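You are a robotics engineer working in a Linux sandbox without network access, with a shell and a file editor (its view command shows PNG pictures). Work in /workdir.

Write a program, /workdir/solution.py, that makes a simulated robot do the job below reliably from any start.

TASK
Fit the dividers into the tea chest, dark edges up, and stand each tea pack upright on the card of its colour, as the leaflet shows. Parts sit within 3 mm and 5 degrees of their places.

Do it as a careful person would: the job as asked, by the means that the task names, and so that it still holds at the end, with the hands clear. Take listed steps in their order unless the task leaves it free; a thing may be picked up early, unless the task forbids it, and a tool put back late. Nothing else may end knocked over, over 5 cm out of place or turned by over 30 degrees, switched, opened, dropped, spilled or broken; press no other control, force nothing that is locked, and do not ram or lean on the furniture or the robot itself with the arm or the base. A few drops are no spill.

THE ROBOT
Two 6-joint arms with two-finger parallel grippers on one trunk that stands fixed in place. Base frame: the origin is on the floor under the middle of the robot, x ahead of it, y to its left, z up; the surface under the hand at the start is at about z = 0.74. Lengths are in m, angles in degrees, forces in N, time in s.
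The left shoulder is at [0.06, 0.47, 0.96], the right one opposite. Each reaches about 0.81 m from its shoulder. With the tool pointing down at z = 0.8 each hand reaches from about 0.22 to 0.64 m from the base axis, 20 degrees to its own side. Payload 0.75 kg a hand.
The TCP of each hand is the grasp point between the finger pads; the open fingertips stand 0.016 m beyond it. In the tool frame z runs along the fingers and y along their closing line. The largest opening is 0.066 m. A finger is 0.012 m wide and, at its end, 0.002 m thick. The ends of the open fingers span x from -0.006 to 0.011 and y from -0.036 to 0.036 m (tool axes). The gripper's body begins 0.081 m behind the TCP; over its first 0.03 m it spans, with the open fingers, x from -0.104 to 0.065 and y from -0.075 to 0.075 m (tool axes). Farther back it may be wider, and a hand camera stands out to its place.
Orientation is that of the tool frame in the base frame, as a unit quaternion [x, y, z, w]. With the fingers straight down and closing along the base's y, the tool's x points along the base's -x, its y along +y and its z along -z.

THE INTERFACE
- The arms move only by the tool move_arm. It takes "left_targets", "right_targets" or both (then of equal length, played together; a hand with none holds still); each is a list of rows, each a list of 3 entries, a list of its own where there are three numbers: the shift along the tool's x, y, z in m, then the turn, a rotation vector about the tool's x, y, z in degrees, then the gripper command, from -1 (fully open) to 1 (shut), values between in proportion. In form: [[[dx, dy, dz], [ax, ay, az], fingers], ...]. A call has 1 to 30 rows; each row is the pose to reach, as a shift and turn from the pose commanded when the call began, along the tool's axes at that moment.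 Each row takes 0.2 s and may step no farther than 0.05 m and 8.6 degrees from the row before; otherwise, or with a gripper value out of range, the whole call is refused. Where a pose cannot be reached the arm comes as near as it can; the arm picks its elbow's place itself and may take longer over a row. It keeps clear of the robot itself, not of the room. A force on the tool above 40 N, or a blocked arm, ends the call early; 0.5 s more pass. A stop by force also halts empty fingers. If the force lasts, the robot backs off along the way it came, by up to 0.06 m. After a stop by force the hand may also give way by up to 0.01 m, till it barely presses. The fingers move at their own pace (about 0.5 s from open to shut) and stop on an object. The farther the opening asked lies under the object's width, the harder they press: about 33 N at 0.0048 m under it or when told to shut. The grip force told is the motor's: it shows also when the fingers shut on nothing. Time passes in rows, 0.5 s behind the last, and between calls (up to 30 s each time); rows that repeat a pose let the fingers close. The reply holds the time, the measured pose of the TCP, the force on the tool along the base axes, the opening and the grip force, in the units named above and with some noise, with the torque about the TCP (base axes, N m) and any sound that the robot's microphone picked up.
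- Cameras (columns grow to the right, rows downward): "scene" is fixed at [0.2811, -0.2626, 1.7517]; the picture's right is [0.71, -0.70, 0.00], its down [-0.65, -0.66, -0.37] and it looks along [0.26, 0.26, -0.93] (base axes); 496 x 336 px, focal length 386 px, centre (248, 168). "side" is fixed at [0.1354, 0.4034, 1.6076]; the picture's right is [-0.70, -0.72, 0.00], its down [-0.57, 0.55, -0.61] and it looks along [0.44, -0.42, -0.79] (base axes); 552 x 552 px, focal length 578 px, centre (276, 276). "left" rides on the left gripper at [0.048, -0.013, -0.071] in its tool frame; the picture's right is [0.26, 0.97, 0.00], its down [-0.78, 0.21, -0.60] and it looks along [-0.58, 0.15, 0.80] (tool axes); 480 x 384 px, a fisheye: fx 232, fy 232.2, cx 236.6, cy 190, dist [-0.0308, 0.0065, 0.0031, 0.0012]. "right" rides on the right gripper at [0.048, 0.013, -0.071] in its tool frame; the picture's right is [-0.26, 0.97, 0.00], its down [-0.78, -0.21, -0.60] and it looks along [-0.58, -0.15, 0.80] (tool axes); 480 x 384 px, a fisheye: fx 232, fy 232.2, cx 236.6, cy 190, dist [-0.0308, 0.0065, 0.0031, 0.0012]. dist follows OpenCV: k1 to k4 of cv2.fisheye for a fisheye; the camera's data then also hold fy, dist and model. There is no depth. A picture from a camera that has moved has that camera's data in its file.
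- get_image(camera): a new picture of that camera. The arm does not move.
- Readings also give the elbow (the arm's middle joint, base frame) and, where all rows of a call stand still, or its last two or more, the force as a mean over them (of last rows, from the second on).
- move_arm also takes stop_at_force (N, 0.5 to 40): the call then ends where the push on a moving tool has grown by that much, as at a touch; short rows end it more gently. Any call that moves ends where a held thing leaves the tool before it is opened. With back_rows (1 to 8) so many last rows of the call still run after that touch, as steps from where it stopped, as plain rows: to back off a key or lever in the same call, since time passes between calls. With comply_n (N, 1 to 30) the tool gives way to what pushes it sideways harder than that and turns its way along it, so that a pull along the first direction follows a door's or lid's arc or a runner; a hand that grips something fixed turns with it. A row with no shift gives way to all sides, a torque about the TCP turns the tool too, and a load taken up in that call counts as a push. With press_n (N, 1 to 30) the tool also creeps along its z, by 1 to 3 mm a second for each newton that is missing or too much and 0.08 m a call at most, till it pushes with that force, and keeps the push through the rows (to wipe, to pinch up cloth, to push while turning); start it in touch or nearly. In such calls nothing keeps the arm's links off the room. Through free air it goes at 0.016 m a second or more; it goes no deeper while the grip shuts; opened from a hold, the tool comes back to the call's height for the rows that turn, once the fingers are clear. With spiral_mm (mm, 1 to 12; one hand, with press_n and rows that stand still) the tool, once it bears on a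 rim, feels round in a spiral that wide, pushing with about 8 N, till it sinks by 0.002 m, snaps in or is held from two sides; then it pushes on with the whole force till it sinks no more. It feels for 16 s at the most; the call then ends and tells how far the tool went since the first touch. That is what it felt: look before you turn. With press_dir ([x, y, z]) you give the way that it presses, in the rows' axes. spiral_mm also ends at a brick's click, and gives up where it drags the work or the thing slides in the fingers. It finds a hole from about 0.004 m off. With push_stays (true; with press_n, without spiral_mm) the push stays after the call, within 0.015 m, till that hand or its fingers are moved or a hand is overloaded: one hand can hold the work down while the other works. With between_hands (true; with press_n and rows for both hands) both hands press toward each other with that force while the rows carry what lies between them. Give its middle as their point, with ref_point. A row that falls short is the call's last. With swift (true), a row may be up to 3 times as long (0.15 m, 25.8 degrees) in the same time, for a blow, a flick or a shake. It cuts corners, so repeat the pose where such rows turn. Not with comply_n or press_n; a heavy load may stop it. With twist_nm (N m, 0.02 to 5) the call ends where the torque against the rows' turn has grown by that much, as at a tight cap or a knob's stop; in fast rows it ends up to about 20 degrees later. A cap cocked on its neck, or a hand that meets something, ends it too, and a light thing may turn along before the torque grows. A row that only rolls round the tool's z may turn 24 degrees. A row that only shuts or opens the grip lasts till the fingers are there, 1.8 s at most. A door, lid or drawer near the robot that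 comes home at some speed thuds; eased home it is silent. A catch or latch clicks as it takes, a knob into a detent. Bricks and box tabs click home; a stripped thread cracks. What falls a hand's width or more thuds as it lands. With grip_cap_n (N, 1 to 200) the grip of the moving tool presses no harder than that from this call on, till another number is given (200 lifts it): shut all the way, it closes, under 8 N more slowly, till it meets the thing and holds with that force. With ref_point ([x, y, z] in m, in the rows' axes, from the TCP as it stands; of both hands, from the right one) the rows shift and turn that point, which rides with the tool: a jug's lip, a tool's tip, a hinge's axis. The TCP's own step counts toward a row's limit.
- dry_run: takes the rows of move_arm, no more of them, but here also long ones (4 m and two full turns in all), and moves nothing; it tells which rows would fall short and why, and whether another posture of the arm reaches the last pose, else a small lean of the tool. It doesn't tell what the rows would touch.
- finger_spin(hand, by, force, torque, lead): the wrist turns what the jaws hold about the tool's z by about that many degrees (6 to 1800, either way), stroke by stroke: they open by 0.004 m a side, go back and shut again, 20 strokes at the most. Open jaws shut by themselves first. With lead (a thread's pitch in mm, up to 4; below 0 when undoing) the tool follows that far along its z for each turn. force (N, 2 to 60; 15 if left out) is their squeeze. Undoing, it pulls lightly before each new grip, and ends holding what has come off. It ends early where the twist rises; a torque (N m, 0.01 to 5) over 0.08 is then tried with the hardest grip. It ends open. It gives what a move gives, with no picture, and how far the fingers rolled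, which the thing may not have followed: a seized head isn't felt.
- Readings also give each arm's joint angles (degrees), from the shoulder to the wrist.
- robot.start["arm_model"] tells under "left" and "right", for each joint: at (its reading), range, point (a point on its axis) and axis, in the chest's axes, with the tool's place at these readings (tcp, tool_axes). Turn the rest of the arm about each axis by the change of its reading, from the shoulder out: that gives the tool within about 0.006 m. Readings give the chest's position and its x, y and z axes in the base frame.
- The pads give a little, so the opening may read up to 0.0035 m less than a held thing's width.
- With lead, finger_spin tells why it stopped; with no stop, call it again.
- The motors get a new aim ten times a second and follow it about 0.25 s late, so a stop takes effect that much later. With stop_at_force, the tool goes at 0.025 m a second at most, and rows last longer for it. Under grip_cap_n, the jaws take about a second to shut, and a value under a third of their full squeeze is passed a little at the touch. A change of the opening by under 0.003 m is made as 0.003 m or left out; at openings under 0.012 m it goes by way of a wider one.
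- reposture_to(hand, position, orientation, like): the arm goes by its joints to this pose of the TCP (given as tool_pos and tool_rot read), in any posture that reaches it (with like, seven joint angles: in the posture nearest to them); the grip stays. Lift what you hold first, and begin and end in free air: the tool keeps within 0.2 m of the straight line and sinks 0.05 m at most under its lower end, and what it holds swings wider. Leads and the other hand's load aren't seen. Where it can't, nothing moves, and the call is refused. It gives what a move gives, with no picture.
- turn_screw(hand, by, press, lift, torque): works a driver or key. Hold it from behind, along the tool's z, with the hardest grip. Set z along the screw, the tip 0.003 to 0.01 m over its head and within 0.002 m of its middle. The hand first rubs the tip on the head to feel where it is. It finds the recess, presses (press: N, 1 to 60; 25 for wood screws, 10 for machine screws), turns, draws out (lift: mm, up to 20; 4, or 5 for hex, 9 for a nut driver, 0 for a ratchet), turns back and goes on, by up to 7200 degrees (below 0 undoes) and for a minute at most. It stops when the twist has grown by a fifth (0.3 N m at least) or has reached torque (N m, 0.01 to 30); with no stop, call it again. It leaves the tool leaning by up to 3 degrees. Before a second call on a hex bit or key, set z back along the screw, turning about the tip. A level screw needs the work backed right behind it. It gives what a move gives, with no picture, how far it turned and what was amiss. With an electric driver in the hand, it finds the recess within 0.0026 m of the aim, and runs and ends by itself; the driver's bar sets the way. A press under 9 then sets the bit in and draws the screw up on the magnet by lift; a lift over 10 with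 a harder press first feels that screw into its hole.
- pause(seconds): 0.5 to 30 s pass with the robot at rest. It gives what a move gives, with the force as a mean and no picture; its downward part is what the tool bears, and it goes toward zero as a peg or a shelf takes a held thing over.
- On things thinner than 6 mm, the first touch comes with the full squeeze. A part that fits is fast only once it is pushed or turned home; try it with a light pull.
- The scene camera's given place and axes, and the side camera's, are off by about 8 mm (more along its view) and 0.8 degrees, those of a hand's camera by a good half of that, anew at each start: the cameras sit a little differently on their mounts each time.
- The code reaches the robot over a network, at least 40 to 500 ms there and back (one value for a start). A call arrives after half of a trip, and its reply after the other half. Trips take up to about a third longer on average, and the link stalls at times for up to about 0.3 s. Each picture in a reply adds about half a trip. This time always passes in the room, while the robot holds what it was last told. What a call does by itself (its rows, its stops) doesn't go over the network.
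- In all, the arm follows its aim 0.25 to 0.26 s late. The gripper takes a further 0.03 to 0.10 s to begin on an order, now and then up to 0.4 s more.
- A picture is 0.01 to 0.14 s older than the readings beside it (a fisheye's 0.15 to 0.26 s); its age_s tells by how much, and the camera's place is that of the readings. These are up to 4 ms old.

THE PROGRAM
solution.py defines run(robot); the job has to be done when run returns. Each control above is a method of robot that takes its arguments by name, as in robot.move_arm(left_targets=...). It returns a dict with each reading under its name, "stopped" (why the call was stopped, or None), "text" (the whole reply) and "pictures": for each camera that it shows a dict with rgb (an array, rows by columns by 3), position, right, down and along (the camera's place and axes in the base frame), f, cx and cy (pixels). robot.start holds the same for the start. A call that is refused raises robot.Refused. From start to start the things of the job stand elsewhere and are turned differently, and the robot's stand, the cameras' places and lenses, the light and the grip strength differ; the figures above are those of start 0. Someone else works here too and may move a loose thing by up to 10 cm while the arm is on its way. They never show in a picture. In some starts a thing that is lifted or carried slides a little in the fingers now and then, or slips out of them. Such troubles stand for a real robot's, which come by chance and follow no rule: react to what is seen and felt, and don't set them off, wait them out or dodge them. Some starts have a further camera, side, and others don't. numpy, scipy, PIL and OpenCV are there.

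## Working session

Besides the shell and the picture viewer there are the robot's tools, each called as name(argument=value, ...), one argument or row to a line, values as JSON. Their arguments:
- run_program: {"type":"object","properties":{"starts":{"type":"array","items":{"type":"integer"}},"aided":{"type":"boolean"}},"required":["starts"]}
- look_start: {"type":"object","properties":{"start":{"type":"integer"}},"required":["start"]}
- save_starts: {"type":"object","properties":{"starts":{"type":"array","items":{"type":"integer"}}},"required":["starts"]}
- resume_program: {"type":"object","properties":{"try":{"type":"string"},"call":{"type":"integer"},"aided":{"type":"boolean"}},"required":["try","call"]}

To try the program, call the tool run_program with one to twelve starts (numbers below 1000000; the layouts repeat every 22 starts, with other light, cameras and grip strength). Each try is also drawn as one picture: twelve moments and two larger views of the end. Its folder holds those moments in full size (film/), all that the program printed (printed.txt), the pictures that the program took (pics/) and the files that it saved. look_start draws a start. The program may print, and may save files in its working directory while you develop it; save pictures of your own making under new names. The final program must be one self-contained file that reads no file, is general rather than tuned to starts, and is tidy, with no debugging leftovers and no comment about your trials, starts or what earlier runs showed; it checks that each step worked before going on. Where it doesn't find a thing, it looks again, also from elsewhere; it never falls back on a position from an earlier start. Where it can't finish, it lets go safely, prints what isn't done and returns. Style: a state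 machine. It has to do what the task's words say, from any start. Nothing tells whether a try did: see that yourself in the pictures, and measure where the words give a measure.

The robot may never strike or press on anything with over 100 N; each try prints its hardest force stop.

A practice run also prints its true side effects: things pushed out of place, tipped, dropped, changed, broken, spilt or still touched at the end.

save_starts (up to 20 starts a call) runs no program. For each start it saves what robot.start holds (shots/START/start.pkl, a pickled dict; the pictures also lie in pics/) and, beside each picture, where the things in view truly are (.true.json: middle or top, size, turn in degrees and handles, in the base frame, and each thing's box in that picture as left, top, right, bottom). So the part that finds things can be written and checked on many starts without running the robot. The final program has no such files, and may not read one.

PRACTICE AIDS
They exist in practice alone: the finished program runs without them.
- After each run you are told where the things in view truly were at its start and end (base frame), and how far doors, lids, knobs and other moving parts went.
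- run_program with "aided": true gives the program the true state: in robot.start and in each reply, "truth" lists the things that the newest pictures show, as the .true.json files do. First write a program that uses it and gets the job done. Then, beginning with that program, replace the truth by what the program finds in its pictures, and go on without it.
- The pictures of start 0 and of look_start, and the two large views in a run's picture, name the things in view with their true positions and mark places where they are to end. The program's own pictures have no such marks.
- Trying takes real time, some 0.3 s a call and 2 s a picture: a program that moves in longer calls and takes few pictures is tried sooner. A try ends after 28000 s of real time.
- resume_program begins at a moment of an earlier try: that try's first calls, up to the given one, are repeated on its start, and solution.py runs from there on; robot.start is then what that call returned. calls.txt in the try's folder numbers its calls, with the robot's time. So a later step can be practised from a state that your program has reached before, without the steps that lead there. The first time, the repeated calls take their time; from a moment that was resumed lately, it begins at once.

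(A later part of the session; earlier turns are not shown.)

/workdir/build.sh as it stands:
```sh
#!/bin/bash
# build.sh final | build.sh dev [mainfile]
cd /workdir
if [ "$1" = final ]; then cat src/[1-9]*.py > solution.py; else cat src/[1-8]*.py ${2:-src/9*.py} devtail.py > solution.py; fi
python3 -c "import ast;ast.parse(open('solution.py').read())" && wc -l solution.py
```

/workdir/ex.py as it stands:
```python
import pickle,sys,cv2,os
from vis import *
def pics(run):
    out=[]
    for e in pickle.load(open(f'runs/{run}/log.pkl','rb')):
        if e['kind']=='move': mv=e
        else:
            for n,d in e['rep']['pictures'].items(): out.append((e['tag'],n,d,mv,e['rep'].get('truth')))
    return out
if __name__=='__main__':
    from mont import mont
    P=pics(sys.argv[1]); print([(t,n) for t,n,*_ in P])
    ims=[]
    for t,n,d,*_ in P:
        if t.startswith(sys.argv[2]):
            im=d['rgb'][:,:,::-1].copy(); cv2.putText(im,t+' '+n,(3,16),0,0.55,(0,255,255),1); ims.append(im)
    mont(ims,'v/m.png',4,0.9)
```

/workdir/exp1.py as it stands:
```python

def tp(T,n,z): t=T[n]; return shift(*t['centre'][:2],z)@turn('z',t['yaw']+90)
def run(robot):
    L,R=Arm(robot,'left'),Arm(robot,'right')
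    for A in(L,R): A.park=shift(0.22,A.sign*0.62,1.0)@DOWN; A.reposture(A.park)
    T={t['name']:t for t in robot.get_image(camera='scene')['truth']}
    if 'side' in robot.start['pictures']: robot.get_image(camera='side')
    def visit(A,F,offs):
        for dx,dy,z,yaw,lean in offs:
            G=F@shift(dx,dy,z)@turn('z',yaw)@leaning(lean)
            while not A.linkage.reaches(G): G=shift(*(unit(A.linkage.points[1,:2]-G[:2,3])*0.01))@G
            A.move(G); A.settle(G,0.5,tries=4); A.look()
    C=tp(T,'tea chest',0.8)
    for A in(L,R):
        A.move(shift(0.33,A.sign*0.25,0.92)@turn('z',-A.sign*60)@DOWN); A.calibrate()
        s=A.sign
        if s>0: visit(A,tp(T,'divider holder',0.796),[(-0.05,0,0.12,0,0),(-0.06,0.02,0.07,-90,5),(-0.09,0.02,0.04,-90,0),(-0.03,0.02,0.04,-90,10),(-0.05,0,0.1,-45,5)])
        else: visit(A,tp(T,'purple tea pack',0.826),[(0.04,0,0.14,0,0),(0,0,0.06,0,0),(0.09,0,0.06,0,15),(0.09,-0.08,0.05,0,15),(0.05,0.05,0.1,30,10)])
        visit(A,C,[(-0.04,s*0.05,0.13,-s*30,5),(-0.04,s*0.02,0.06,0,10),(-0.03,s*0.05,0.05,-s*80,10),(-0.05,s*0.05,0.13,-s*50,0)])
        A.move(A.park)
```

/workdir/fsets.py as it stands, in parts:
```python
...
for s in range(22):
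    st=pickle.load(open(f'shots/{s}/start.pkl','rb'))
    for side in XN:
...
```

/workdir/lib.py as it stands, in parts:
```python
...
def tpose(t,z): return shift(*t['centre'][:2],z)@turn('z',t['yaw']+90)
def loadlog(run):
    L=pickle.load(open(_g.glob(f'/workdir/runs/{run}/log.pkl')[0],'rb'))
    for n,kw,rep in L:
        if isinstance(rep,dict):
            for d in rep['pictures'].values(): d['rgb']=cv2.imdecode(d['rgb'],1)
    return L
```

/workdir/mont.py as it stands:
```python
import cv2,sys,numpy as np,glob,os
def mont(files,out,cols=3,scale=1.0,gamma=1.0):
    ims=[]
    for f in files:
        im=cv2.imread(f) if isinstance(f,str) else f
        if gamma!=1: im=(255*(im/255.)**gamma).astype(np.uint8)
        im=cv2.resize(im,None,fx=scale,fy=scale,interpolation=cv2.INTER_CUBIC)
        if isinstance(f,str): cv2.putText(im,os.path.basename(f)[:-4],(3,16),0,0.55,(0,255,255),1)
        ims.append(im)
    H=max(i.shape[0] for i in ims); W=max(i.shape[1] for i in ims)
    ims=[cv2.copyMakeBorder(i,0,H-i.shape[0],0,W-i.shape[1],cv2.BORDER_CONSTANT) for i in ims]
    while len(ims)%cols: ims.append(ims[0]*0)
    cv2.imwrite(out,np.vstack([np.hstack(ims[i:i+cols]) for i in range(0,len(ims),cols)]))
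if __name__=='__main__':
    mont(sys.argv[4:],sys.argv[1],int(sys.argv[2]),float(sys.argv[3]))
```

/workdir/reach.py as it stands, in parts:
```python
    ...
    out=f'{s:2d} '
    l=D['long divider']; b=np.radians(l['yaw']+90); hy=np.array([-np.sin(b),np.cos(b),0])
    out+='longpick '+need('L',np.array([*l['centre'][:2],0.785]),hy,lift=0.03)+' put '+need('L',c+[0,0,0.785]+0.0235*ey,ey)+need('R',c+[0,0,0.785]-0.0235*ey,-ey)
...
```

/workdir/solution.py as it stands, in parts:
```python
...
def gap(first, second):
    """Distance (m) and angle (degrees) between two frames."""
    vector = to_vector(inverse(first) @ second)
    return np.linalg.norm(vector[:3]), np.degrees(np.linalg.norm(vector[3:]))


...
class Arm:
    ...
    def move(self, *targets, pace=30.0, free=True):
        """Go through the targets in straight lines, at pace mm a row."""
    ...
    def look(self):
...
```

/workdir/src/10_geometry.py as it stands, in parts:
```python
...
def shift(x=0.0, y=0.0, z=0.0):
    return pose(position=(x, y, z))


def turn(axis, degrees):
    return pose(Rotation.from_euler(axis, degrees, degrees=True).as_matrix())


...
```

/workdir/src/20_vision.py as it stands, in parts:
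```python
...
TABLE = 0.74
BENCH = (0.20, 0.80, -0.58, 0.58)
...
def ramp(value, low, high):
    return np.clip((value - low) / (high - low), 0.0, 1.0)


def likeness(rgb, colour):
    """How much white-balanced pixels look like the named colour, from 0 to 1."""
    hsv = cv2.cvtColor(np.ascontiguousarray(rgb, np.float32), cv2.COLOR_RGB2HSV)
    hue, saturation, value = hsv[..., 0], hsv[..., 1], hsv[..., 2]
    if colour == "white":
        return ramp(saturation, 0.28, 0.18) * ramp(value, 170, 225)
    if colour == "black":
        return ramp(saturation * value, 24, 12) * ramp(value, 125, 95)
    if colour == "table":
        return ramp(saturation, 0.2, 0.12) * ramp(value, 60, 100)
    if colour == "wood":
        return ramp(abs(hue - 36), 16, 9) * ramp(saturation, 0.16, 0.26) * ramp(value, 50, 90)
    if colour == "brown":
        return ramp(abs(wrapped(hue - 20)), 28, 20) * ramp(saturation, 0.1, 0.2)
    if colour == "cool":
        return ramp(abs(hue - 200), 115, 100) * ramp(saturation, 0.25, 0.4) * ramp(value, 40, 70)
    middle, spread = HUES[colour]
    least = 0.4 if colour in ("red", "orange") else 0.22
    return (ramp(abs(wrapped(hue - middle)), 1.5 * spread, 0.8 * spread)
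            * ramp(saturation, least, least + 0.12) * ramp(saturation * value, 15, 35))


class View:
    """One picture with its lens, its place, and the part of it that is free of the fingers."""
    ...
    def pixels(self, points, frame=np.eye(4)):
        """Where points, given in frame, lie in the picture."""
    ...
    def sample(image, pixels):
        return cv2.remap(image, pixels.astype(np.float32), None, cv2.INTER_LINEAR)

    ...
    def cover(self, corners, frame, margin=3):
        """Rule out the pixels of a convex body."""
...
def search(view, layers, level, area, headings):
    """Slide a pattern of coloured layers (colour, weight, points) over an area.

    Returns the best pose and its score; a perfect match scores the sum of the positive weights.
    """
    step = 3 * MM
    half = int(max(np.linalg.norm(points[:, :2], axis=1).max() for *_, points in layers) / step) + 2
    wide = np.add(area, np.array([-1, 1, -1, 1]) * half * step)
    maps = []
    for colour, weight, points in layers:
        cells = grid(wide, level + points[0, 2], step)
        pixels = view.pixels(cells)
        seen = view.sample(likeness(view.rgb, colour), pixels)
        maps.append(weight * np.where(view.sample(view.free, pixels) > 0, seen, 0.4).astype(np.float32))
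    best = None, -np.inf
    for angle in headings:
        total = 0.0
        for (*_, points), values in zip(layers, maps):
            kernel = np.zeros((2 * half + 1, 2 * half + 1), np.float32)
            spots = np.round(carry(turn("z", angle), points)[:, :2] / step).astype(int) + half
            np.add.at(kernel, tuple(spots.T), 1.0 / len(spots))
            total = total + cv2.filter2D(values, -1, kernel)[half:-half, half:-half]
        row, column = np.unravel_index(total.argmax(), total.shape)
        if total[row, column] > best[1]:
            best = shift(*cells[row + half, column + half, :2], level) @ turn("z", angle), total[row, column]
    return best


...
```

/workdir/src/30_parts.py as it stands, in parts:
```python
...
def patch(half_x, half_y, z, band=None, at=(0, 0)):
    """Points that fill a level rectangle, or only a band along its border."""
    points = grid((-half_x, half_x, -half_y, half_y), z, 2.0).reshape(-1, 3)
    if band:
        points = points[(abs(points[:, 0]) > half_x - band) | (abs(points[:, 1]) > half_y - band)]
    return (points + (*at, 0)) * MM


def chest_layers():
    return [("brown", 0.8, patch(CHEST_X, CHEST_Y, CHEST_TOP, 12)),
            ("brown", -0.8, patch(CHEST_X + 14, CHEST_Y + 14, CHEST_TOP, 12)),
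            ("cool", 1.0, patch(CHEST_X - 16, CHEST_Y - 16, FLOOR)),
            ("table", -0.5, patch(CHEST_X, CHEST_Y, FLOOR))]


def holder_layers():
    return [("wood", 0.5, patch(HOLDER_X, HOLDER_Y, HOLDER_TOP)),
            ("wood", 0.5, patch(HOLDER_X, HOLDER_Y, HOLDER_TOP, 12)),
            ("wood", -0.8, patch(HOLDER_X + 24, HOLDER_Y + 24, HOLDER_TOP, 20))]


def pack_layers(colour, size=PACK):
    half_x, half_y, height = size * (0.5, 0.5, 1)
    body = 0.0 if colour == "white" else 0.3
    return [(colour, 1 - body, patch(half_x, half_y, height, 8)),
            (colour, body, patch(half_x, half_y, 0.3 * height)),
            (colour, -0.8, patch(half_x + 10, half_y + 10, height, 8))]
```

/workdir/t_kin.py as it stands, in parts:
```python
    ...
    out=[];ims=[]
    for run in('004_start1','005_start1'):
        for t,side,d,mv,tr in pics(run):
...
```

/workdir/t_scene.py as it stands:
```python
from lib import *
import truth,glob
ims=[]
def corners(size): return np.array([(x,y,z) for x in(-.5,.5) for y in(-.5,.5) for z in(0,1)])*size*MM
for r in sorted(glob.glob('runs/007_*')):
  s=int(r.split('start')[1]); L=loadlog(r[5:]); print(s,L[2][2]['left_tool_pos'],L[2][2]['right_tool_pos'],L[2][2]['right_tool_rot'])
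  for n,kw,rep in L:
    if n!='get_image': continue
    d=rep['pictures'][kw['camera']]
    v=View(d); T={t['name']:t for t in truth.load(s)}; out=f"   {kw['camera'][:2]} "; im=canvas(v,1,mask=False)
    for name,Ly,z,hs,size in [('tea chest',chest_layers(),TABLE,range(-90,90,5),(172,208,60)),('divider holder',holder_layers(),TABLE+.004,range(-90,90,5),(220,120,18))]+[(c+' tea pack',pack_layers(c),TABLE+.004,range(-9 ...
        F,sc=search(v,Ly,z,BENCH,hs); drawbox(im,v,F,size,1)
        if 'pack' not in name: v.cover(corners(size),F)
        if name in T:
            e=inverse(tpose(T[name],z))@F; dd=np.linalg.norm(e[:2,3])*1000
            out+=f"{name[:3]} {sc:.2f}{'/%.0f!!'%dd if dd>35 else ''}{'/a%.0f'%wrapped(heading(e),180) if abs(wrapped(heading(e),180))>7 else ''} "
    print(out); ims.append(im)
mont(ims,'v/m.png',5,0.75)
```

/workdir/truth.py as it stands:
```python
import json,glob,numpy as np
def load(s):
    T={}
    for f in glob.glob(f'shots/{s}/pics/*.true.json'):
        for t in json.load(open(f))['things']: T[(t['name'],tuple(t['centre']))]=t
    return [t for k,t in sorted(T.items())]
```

View /workdir/v/m.png

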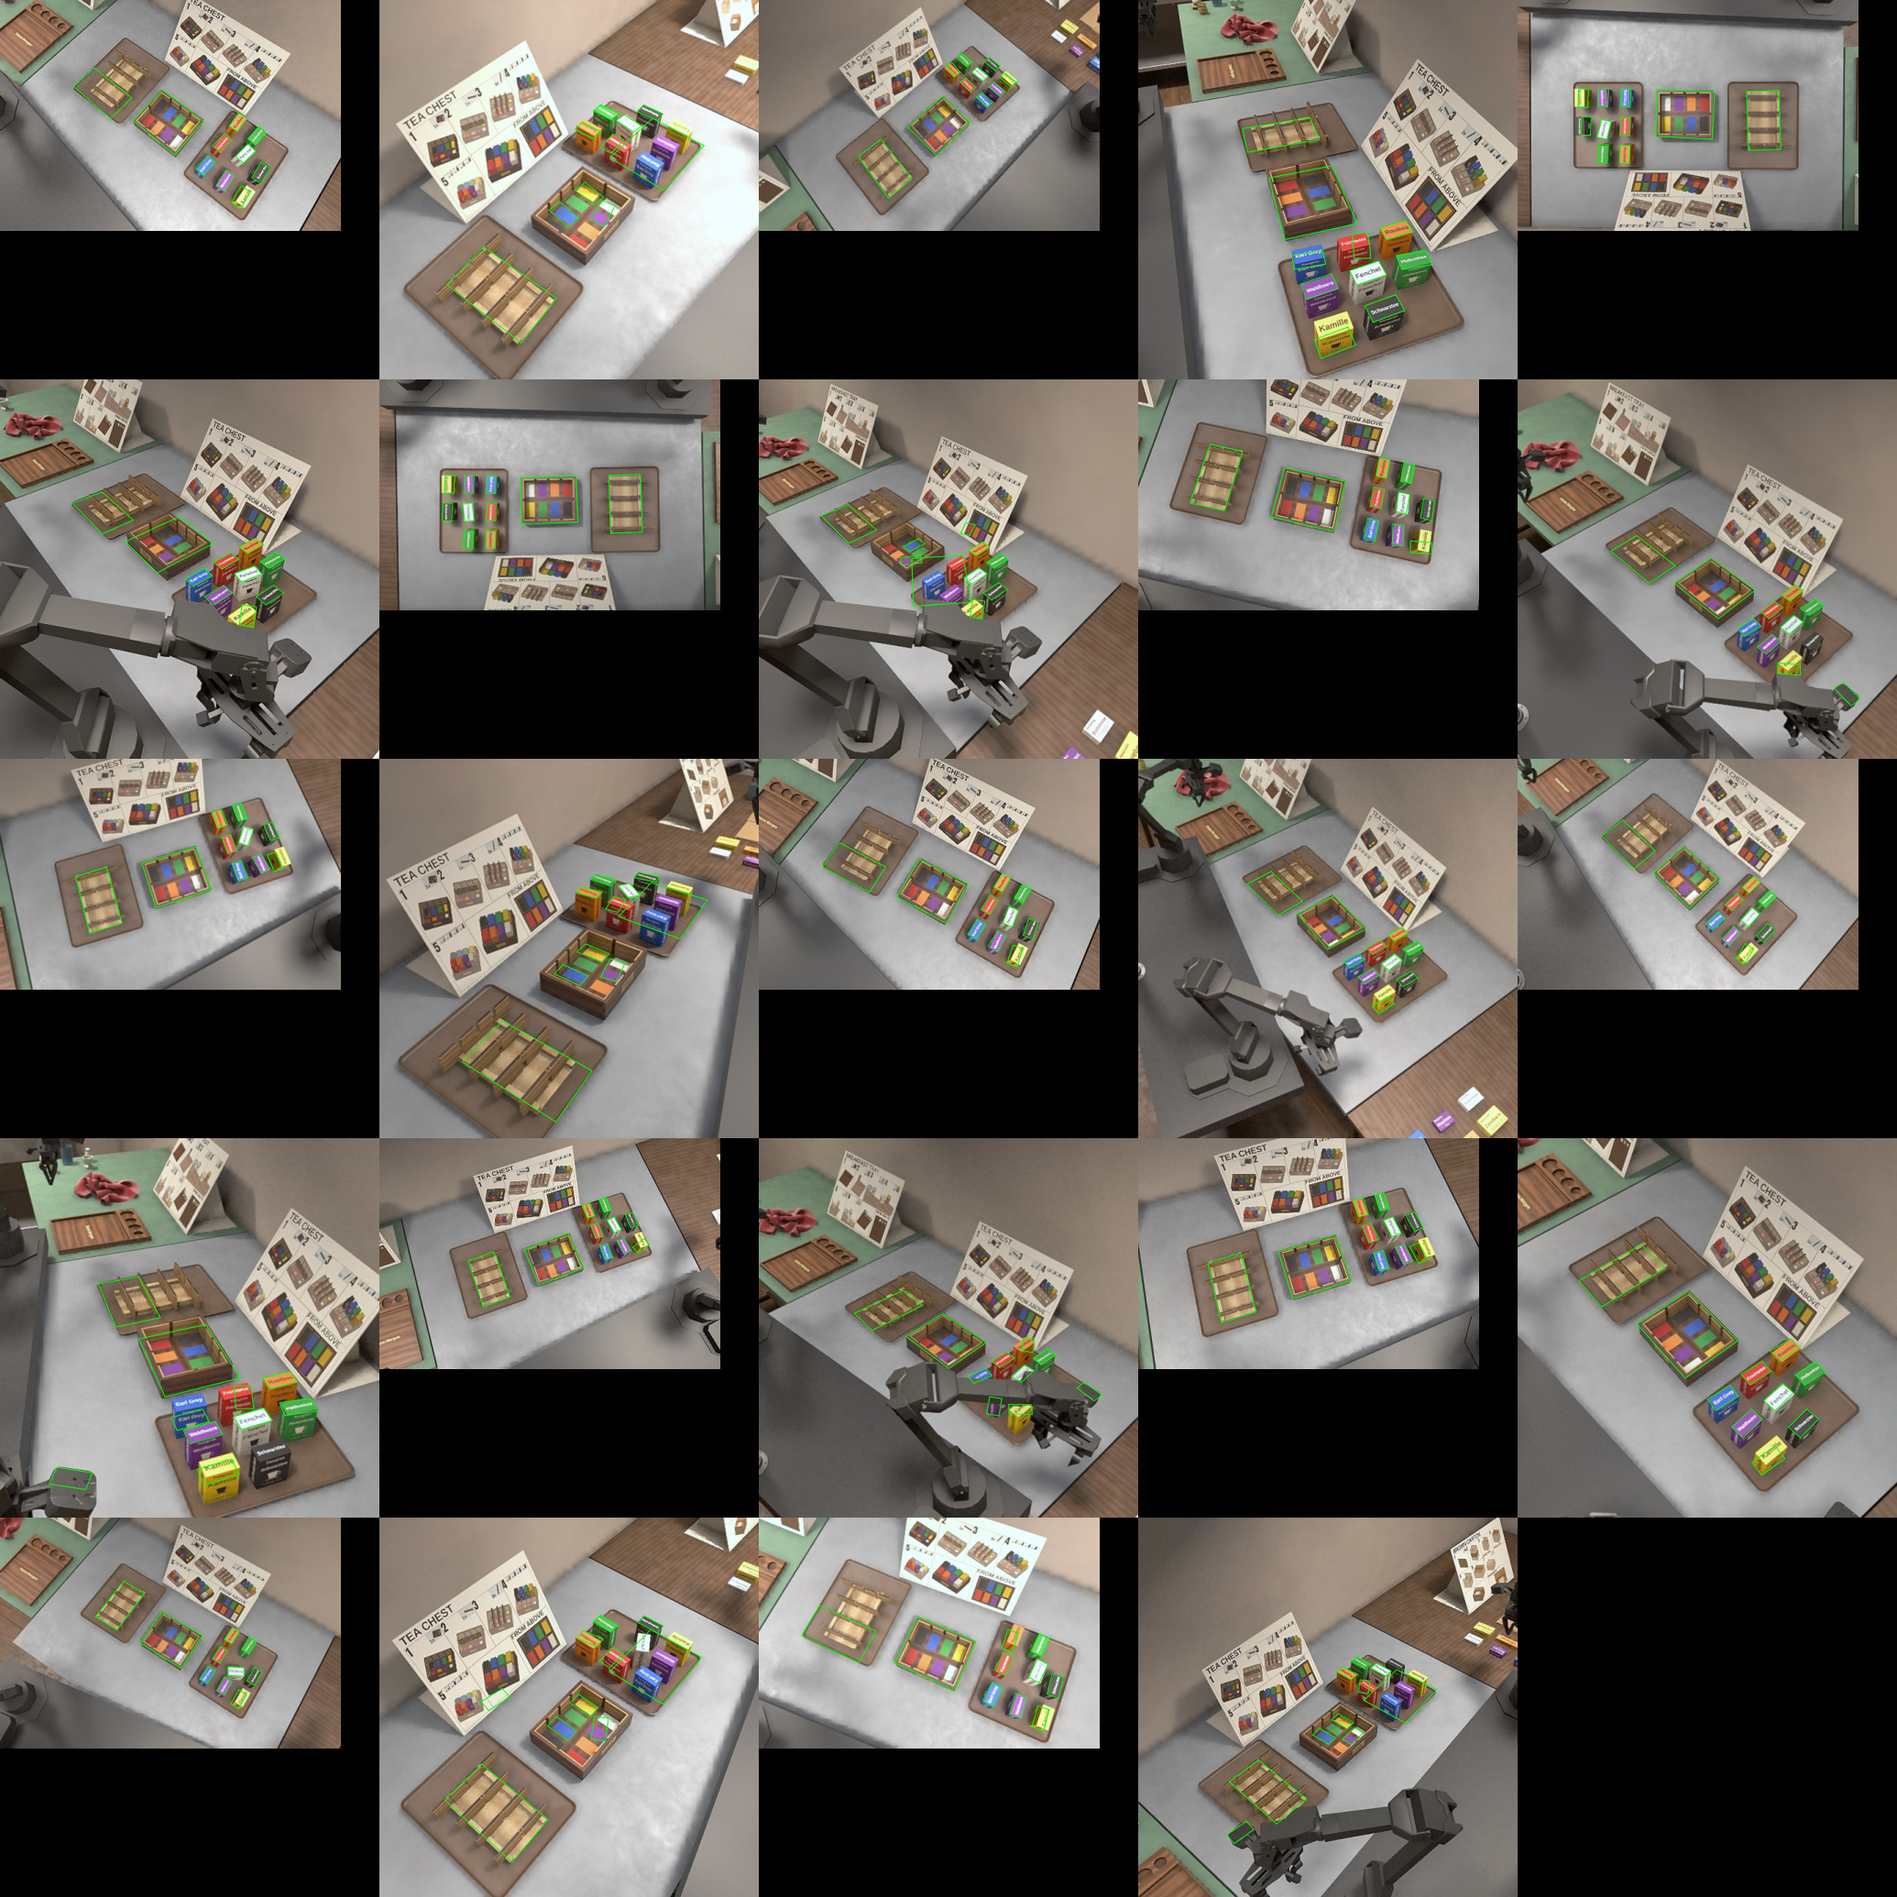

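```bash
cd /workdir && python3 - <<'E'
from lib import *
import truth,glob
from ex import pics
def st(v,F,P):
    px=v.pixels(P,F)[None]; c=v.sample(v.rgb,px); h=cv2.cvtColor(c,cv2.COLOR_RGB2HSV)[0][v.sample(v.free,px)[0]>0]; return (np.percentile(h,[15,50,85],axis=0).T*[[1],[100],[1]]).round().astype(int).tolist()
for r in sorted(glob.glob('runs/007_*')):
    s=int(r.split('start')[1]); L=loadlog(r[5:]); v=View(L[3][2]['pictures']['scene']); T={t['name']:t for t in truth.load(s)}
    if 'divider holder' not in T: continue
    F=tpose(T['divider holder'],.744)
    print(s,v.balance,'holder',st(v,F,patch(95,45,6)),'tray',st(v,F,np.r_[patch(100,8,0,at=(0,105)),patch(100,8,0,at=(0,-105))]))
for r in('004_start1','006_start8','006_start11','006_start18'):
    s=int(r.split('start')[1]); T={t['name']:t for t in truth.load(s)}; F=tpose(T['long divider'],.744)@shift(-.09)
    d=[p[2] for p in pics(r) if p[0]=='div0'][0]; v=View(d,None,View(pickle.load(open(f'shots/{s}/start.pkl','rb'))['pictures']['left']).balance)
    print(s,v.balance,'holder',st(v,F,patch(15,35,6,at=(-60,0))),'tray',st(v,F,np.r_[patch(50,8,0,at=(-50,105)),patch(50,8,0,at=(-50,-105))]))
E
```

```text
0 [0.93 1.   1.08] holder [[29, 32, 34], [39, 44, 52], [116, 177, 200]] tray [[22, 23, 25], [28, 34, 36], [103, 112, 119]]
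1 [0.92 0.99 1.1 ] holder [[29, 32, 33], [38, 42, 49], [105, 146, 170]] tray [[22, 23, 24], [27, 28, 30], [95, 104, 109]]
13 [0.92 0.99 1.11] holder [[29, 32, 34], [38, 42, 48], [104, 147, 174]] tray [[22, 23, 24], [27, 30, 32], [95, 105, 112]]
2 [0.95 0.99 1.06] holder [[29, 31, 33], [38, 41, 46], [109, 153, 184]] tray [[22, 23, 25], [26, 27, 29], [94, 105, 112]]
3 [0.98 0.99 1.04] holder [[29, 31, 33], [40, 44, 54], [98, 134, 169]] tray [[23, 24, 26], [27, 30, 33], [89, 93, 100]]
4 [0.94 1.   1.07] holder [[30, 32, 34], [39, 43, 51], [109, 167, 188]] tray [[22, 24, 27], [27, 33, 36], [91, 101, 110]]
5 [0.96 1.   1.05] holder [[28, 31, 33], [38, 42, 49], [103, 155, 184]] tray [[21, 22, 23], [28, 29, 30], [98, 108, 115]]
6 [0.93 1.   1.08] holder [[29, 31, 34], [39, 43, 53], [112, 153, 191]] tray [[21, 23, 26], [28, 29, 31], [98, 112, 121]]
7 [0.92 1.   1.1 ] holder [[29, 32, 34], [39, 44, 52], [105, 155, 178]] tray [[22, 23, 24], [29, 34, 35], [96, 103, 106]]
9 [0.91 1.   1.11] holder [[29, 32, 38], [34, 41, 49], [141, 189, 231]] tray [[23, 25, 27], [27, 29, 36], [103, 122, 142]]
1 [1.   0.98 1.02] holder [[27, 32, 34], [40, 44, 48], [77, 150, 189]] tray [[22, 24, 25], [30, 33, 36], [88, 99, 109]]
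8 [0.92 1.   1.09] holder [[32, 34, 37], [37, 42, 46], [171, 187, 207]] tray [[22, 23, 24], [27, 31, 33], [108, 117, 130]]
11 [0.93 0.99 1.09] holder [[30, 33, 37], [35, 40, 45], [124, 224, 237]] tray [[22, 23, 24], [27, 30, 31], [134, 151, 164]]
18 [0.93 0.99 1.09] holder [[32, 33, 36], [38, 42, 46], [190, 208, 227]] tray [[22, 23, 24], [27, 30, 32], [121, 135, 147]]
```

```bash
cd /workdir && python3 - <<'E'
import re
s=open('src/20_vision.py').read()
s=s.replace("return ramp(abs(hue - 36), 16, 9) * ramp(saturation, 0.16, 0.26) * ramp(value, 50, 90)","return ramp(abs(hue - 36), 11, 7) * ramp(saturation, 0.28, 0.37) * ramp(value, 30, 60)")
s=s.replace("""        seen = view.sample(likeness(view.rgb, colour), pixels)
""","""        seen = view.sample(likeness(view.rgb, colour), pixels)
        seen = cv2.morphologyEx(seen, cv2.MORPH_CLOSE, np.ones((3, 3)))
""")
open('src/20_vision.py','w').write(s)
s=open('exp1.py').read()
s=s.replace("def tp(T,n,z): t=T[n]; return shift(*t['centre'][:2],z)@turn('z',t['yaw']+90)","def tp(T,n,z): return shift(z=z-T[n][2,3])@T[n]")
s=s.replace("""    T={t['name']:t for t in robot.get_image(camera='scene')['truth']}
    if 'side' in robot.start['pictures']: robot.get_image(camera='side')
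""","""    v=View(robot.get_image(camera='scene')['pictures']['scene']); T={}
    T['tea chest']=search(v,chest_layers(),TABLE,BENCH,range(-90,90,3))[0]
    v.cover(np.array([(x,y,z) for x in(-.086,.086) for y in(-.104,.104) for z in(0,.06)]),T['tea chest'])
    T['divider holder']=search(v,holder_layers(),TABLE+.004,BENCH,range(-90,90,3))[0]
    T['purple tea pack']=search(v,pack_layers('purple'),TABLE+.004,BENCH,range(-90,90,10))[0]
""")
open('exp1.py','w').write(s)
E
sed -i "s/if n!='get_image': continue/if n!='get_image' or kw['camera']!='scene': continue/; s/; print(s,L\[2\].*//" t_scene.py; python3 t_scene.py; ./build.sh dev exp1.py
```

```text
   sc tea 0.81 div 0.71 red 0.77 ora 0.71 yel 0.52 gre 0.79 blu 0.83 pur 0.83 whi 0.87 bla 0.64 
   sc tea 0.86 div 0.81 red 0.65 ora 0.63 yel 0.51 gre 0.58 blu 0.71 pur 0.70 whi 0.90 bla 0.70 
   sc tea 0.88 red 0.78 ora 0.71 yel 0.53 gre 0.81 blu 0.82 pur 0.79 whi 0.91 bla 0.63 
   sc tea 0.89 red 0.77 ora 0.70 yel 0.56/a88 gre 0.79 blu 0.83 pur 0.81 whi 0.89 bla 0.62 
   sc tea 0.91 div 0.77 red 0.71 ora 0.66 yel 0.52/a-80 gre 0.77 blu 0.79 pur 0.77/a8 whi 0.91 bla 0.59 
   sc tea 0.89 div 0.81 red 0.62 ora 0.65 yel 0.52 gre 0.66 blu 0.71 pur 0.70 whi 0.92 bla 0.67 
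   sc div 0.75 red 0.80 ora 0.76 yel 0.51/a-13 gre 0.81 blu 0.85 pur 0.79 whi 0.90 bla 0.62 
   sc tea 0.82 div 0.68 red 0.71 ora 0.62 yel 0.48/a11 gre 0.81 blu 0.79 pur 0.81 whi 0.91 bla 0.65 
   sc tea 0.79 div 0.81 red 0.64 ora 0.63 yel 0.54/a-74 gre 0.68 blu 0.68 pur 0.68 whi 0.89 bla 0.64 
   sc tea 0.89 div 0.79 red 0.65 ora 0.65 yel 0.59 gre 0.67 blu 0.68 pur 0.72 whi 0.94 bla 0.68 
   sc tea 0.82 div 0.75 red 0.76 ora 0.67 yel 0.51 gre 0.81 blu 0.80 pur 0.82 whi 0.92 bla 0.62 
   sc tea 0.91 div 0.72 red 0.71 ora 0.63/37!! yel 0.54 gre 0.75 blu 0.82 pur 0.76 whi 0.87 bla 0.63 
708 solution.py
```

run_program(
  starts=[0],
  aided=true,
)

```text
start 0: the program ran to its end; ended at 137 s after 115 calls; force stops 0; side effects: none; picture: runs/008_start0/film.png
truly, at the start (base frame, m): long divider middle [0.591, 0.281, 0.773], turned -82.0 degrees; short divider middle [0.413, 0.256, 0.773], turned -82.0 degrees; short divider middle [0.472, 0.265, 0.773], turned -82.0 degrees; short divider middle [0.531, 0.273, 0.773], turned -82.0 degrees; black tea pack middle [0.608, -0.383, 0.785], turned -82.0 degrees; blue tea pack middle [0.486, -0.233, 0.785], turned -86.0 degrees; green tea pack middle [0.699, -0.289, 0.785], turned -86.0 degrees; yellow tea pack middle [0.507, -0.396, 0.785], turned -83.0 degrees; red tea pack middle [0.587, -0.22, 0.785], turned -85.0 degrees; orange tea pack middle [0.688, -0.207, 0.785], turned -84.0 degrees; purple tea pack middle [0.497, -0.315, 0.785], turned -81.0 degrees; white tea pack middle [0.618, -0.302, 0.785], turned -94.0 degrees; divider holder middle [0.502, 0.269, 0.753], turned -82.0 degrees; divider tray middle [0.522, 0.271, 0.746], turned -82.0 degrees; tea chest middle [0.516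, -0.015, 0.77], turned -83.0 degrees
truly, at the end (base frame, m): long divider middle [0.591, 0.281, 0.773], turned -82.0 degrees; short divider middle [0.413, 0.256, 0.773], turned -82.0 degrees; short divider middle [0.472, 0.265, 0.773], turned -82.0 degrees; short divider middle [0.531, 0.273, 0.773], turned -82.0 degrees; black tea pack middle [0.608, -0.383, 0.785], turned -82.0 degrees; blue tea pack middle [0.486, -0.233, 0.785], turned -86.0 degrees; green tea pack middle [0.699, -0.289, 0.785], turned -86.0 degrees; yellow tea pack middle [0.507, -0.396, 0.785], turned -83.0 degrees; red tea pack middle [0.587, -0.22, 0.785], turned -85.0 degrees; orange tea pack middle [0.688, -0.207, 0.785], turned -84.0 degrees; purple tea pack middle [0.497, -0.315, 0.785], turned -81.0 degrees; white tea pack middle [0.618, -0.302, 0.785], turned -94.0 degrees; breakfast tray middle [0.364, 0.742, 0.749], turned -83.0 degrees; cocoa drink box middle [0.319, -0.841, 0.757], turned 9.0 degrees; raisin box middle [0.443, -0.825, 0.75], turned 5.0 degrees
```

run_program(
  starts=[2,9,11],
  aided=true,
)

```text
start 2: the program ran to its end; ended at 150 s after 119 calls; force stops 0; side effects: none; picture: runs/009_start2/film.png
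truly, at the start (base frame, m): long divider middle [0.647, 0.193, 0.773], turned -101.0 degrees; short divider middle [0.47, 0.227, 0.773], turned -101.0 degrees; short divider middle [0.529, 0.216, 0.773], turned -101.0 degrees; short divider middle [0.588, 0.204, 0.773], turned -101.0 degrees; black tea pack middle [0.478, -0.457, 0.785], turned -98.0 degrees; blue tea pack middle [0.404, -0.278, 0.785], turned -102.0 degrees; green tea pack middle [0.592, -0.392, 0.785], turned -102.0 degrees; yellow tea pack middle [0.377, -0.44, 0.785], turned -99.0 degrees; red tea pack middle [0.504, -0.295, 0.785], turned -101.0 degrees; orange tea pack middle [0.605, -0.311, 0.785], turned -100.0 degrees; purple tea pack middle [0.39, -0.359, 0.785], turned -97.0 degrees; white tea pack middle [0.503, -0.365, 0.785], turned 45.0 degrees; tea tray middle [0.491, -0.376, 0.746], turned -99.0 degrees; tea chest middle [0.494, -0.077, 0.77], turned -99.0 degrees; divider holder middle [0.558, 0.21, 0.753], turned -101.0 degrees
truly, at the end (base frame, m): long divider middle [0.647, 0.193, 0.773], turned -101.0 degrees; short divider middle [0.47, 0.227, 0.773], turned -101.0 degrees; short divider middle [0.529, 0.216, 0.773], turned -101.0 degrees; short divider middle [0.588, 0.204, 0.773], turned -101.0 degrees; black tea pack middle [0.478, -0.457, 0.785], turned -98.0 degrees; blue tea pack middle [0.404, -0.278, 0.785], turned -102.0 degrees; green tea pack middle [0.592, -0.392, 0.785], turned -102.0 degrees; yellow tea pack middle [0.377, -0.44, 0.785], turned -99.0 degrees; red tea pack middle [0.504, -0.295, 0.785], turned -101.0 degrees; orange tea pack middle [0.605, -0.311, 0.785], turned -100.0 degrees; purple tea pack middle [0.39, -0.359, 0.785], turned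 -97.0 degrees; white tea pack middle [0.503, -0.365, 0.785], turned 45.0 degrees; raisin box middle [0.193, -0.834, 0.75], turned -11.0 degrees; cocoa drink box middle [0.07, -0.813, 0.757], turned -7.0 degrees; cheese pack middle [0.306, -0.852, 0.75], turned -8.0 degrees; tea tray middle [0.491, -0.376, 0.746], turned -99.0 degrees

start 9: the program ran to its end; ended at 170 s after 125 calls; force stops 0; side effects: none; picture: runs/009_start9/film.png
truly, at the start (base frame, m): long divider middle [0.635, 0.322, 0.773], turned -94.0 degrees; short divider middle [0.455, 0.333, 0.773], turned -94.0 degrees; short divider middle [0.515, 0.329, 0.773], turned -94.0 degrees; short divider middle [0.575, 0.326, 0.773], turned -94.0 degrees; black tea pack middle [0.536, -0.364, 0.785], turned -92.0 degrees; blue tea pack middle [0.442, -0.195, 0.785], turned -96.0 degrees; green tea pack middle [0.642, -0.287, 0.785], turned -96.0 degrees; yellow tea pack middle [0.434, -0.359, 0.785], turned -93.0 degrees; red tea pack middle [0.544, -0.2, 0.785], turned -95.0 degrees; orange tea pack middle [0.646, -0.205, 0.785], turned -94.0 degrees; purple tea pack middle [0.438, -0.277, 0.785], turned -91.0 degrees; white tea pack middle [0.559, -0.303, 0.785], turned 85.0 degrees; divider holder middle [0.545, 0.328, 0.753], turned -94.0 degrees; divider tray middle [0.565, 0.326, 0.746], turned -94.0 degrees; tea chest middle [0.509, 0.015, 0.77], turned -93.0 degrees; tea tray middle [0.54, -0.282, 0.746], turned -93.0 degrees
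truly, at the end (base frame, m): long divider middle [0.635, 0.322, 0.773], turned -94.0 degrees; short divider middle [0.455, 0.333, 0.773], turned -94.0 degrees; short divider middle [0.515, 0.329, 0.773], turned -94.0 degrees; short divider middle [0.575, 0.326, 0.773], turned -94.0 degrees; black tea pack middle [0.536, -0.364, 0.785], turned -92.0 degrees; blue tea pack middle [0.442, -0.195, 0.785], turned -96.0 degrees; green tea pack middle [0.642, -0.287, 0.785], turned -96.0 degrees; yellow tea pack middle [0.434, -0.359, 0.785], turned -93.0 degrees; red tea pack middle [0.544, -0.2, 0.785], turned -95.0 degrees; orange tea pack middle [0.646, -0.205, 0.785], turned -94.0 degrees; purple tea pack middle [0.438, -0.277, 0.785], turned -91.0 degrees; white tea pack middle [0.559, -0.303, 0.785], turned 85.0 degrees; cocoa drink box middle [0.171, -0.765, 0.757], turned -1.0 degrees; raisin box middle [0.296, -0.771, 0.75], turned -5.0 degrees; cheese pack middle [0.411, -0.777, 0.75], turned -2.0 degrees; breakfast tray middle [0.491, 0.786, 0.749], turned -93.0 degrees

start 11: the program ran to its end; ended at 161 s after 119 calls; force stops 0; side effects: none; picture: runs/009_start11/film.png
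truly, at the start (base frame, m): long divider middle [0.602, 0.33, 0.773], turned -87.0 degrees; short divider middle [0.422, 0.321, 0.773], turned -87.0 degrees; short divider middle [0.482, 0.324, 0.773], turned -87.0 degrees; short divider middle [0.542, 0.327, 0.773], turned -87.0 degrees; black tea pack middle [0.56, -0.344, 0.785], turned -87.0 degrees; blue tea pack middle [0.453, -0.183, 0.785], turned -91.0 degrees; green tea pack middle [0.659, -0.259, 0.785], turned -91.0 degrees; yellow tea pack middle [0.458, -0.347, 0.785], turned -88.0 degrees; red tea pack middle [0.555, -0.18, 0.785], turned -90.0 degrees; orange tea pack middle [0.657, -0.177, 0.785], turned -89.0 degrees; purple tea pack middle [0.455, -0.265, 0.785], turned -86.0 degrees; white tea pack middle [0.557, -0.262, 0.785], turned -85.0 degrees; raisin box middle [0.368, -0.773, 0.75], turned 1.0 degrees; cheese pack middle [0.483, -0.767, 0.75], turned 4.0 degrees; cocoa drink box middle [0.243, -0.78, 0.757], turned 5.0 degrees; tea chest middle [0.502, 0.03, 0.77], turned -87.0 degrees
truly, at the end (base frame, m): long divider middle [0.602, 0.33, 0.773], turned -87.0 degrees; short divider middle [0.422, 0.321, 0.773], turned -87.0 degrees; short divider middle [0.482, 0.324, 0.773], turned -87.0 degrees; short divider middle [0.542, 0.327, 0.773], turned -87.0 degrees; black tea pack middle [0.56, -0.344, 0.785], turned -87.0 degrees; blue tea pack middle [0.453, -0.183, 0.785], turned -91.0 degrees; green tea pack middle [0.659, -0.259, 0.785], turned -91.0 degrees; yellow tea pack middle [0.458, -0.347, 0.785], turned -88.0 degrees; red tea pack middle [0.555, -0.18, 0.785], turned -90.0 degrees; orange tea pack middle [0.657, -0.177, 0.785], turned -89.0 degrees; purple tea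 pack middle [0.455, -0.265, 0.785], turned -86.0 degrees; white tea pack middle [0.557, -0.262, 0.785], turned -85.0 degrees; cocoa drink box middle [0.243, -0.78, 0.757], turned 5.0 degrees; raisin box middle [0.368, -0.773, 0.75], turned 1.0 degrees; breakfast tray middle [0.408, 0.796, 0.749], turned -87.0 degrees; cheese pack middle [0.483, -0.767, 0.75], turned 4.0 degrees
```

```bash
cd /workdir && cat > replay.py <<'E'
"""Re-run a try's own program on its recorded replies, with hooks."""
import lib, glob, re
from lib import np
class Done(BaseException): pass
class Replay:
    class Refused(Exception): pass
    def __init__(s,run):
        s.log=lib.loadlog(run); s.start=s.log[0][2]; s.i=0; s.truth={}; s.time=0
    def __getattr__(s,name):
        def call(**kw):
            s.i+=1
            if s.i>=len(s.log): raise Done('end')
            n,k,rep=s.log[s.i]
            if n!=name: raise Done(f'diverged at {s.i}')
            if isinstance(rep,str): raise s.Refused(rep)
            s.time=rep.get('time',s.time)
            return rep
        return call
def load(run):
    f=glob.glob(f'/workdir/runs/{run}/solution.py')[0]; ns={'__name__':'sol'}
    exec(compile(open(f).read().split('# ---- development recorder')[0],f,'exec'),ns); return ns,Replay(run)
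def play(ns,rob):
    try: ns['run'](rob)
    except Done as e: print('replay:',e)
E
cat > t_collect.py <<'E'
from lib import *
import replay,glob
out=[]
for r in sorted(glob.glob('runs/00[89]_*')):
    ns,rob=replay.load(r[5:]); A=ns['Arm']; look=A.look; move=A.move; E=[]
    def lk(s):
        v=look(s); out.append(dict(start=int(r.split('start')[1]),side=s.side,pic=rob.log[rob.i][2]['pictures'][s.side],tool=s.tool,mount=s.mount,bal=s.balance,free=v.free,q=s.angles)); E.append('|'); return v
    def mv(s,*t,**k):
        move(s,*t,**k); d,a=gap(s.tool,t[-1]); E.append('%.1f'%(d*1000))
    A.look=lk; A.move=mv; replay.play(ns,rob); print(r,' '.join(E))
pickle.dump(out,open('views.pkl','wb'))
E
python3 t_collect.py
```

```text
runs/008_start0 7.2 2.3 0.5 | 4.5 1.0 3.0 1.7 1.1 | 2.0 0.7 0.9 0.9 1.6 | 0.8 1.2 0.9 0.4 | 2.9 0.7 0.4 | 3.4 5.8 3.6 2.9 1.4 | 2.5 0.6 1.7 0.6 1.3 | 3.2 0.4 | 4.5 1.5 0.5 | 4.4 7.5 4.0 2.6 2.7 4.5 4.7 | 2.6 1.4 3.0 0.4 | 1.9 2.8 1.9 1.1 0.6 | 4.5 2.5 0.8 1.0 1.6 | 3.0 2.8 2.3 0.6 1.5 | 3.3 2.2 1.5 1.7 6.4 | 2.6 5.1 1.5 1.3 2.0 | 1.4 2.3 1.8 0.8 0.7 | 2.1 3.4 1.4 0.7 2.0 | 6.0
runs/009_start11 8.0 3.2 2.1 1.6 0.6 1.3 | 4.2 0.3 | 3.8 2.0 3.7 1.2 0.8 | 2.7 2.7 0.2 | 2.9 0.5 | 3.5 2.4 3.9 1.6 1.7 | 1.7 1.1 0.9 3.0 0.7 | 2.1 0.6 1.7 1.1 1.0 | 1.0 1.1 2.0 1.4 0.7 | 5.3 5.6 6.5 1.2 5.6 3.2 0.7 | 3.6 0.9 5.4 2.7 1.3 | 3.0 0.7 0.8 4.5 0.8 | 3.7 2.5 2.6 6.2 3.4 | 5.6 2.3 2.6 1.8 2.5 | 3.5 3.0 1.7 1.7 2.5 | 1.8 2.5 1.2 5.0 1.7 | 1.6 2.1 4.7 4.8 3.7 | 2.1 0.8 1.5 1.7 0.9 | 5.1
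runs/009_start2 7.9 3.8 1.1 7.6 4.6 0.5 | 1.0 0.2 | 2.2 0.3 | 3.2 1.2 1.2 0.6 1.2 | 2.5 1.9 1.0 1.0 0.8 | 3.2 0.9 1.1 2.0 1.3 | 2.0 2.0 1.5 0.7 0.6 | 1.5 1.0 1.8 1.3 1.3 | 2.0 1.9 2.3 1.3 3.4 | 3.8 6.3 2.0 1.2 0.8 4.9 0.7 | 2.3 1.3 1.7 0.8 1.1 | 2.5 1.2 0.8 0.3 | 2.9 2.4 1.1 1.4 1.5 | 1.8 1.7 2.0 0.3 | 3.5 0.9 3.4 1.5 3.5 | 3.5 4.1 2.1 1.4 0.5 | 3.5 2.5 4.3 0.8 0.8 | 1.5 0.8 0.5 2.4 1.0 | 2.2
runs/009_start9 7.2 3.6 1.4 0.7 7.2 1.8 | 0.7 1.6 0.4 | 0.9 1.3 1.5 0.9 1.1 | 3.0 2.7 2.9 0.7 1.7 | 1.6 1.7 1.8 0.7 1.3 | 3.9 1.3 1.0 5.7 1.0 | 1.3 2.5 6.3 6.8 3.5 | 2.2 1.6 1.2 1.1 0.7 | 1.0 0.8 0.6 1.9 2.8 | 4.0 6.8 2.7 5.5 2.2 1.5 2.6 | 2.7 1.7 1.8 1.3 1.1 | 1.8 0.9 0.7 0.7 0.7 | 1.2 2.0 1.3 0.6 1.0 | 1.5 1.7 0.8 1.2 0.5 | 1.5 5.9 3.9 0.9 1.3 | 1.4 3.1 1.2 3.7 0.8 | 5.2 3.4 1.1 1.2 1.7 | 0.9 0.9 2.6 0.9 0.7 | 3.0
```

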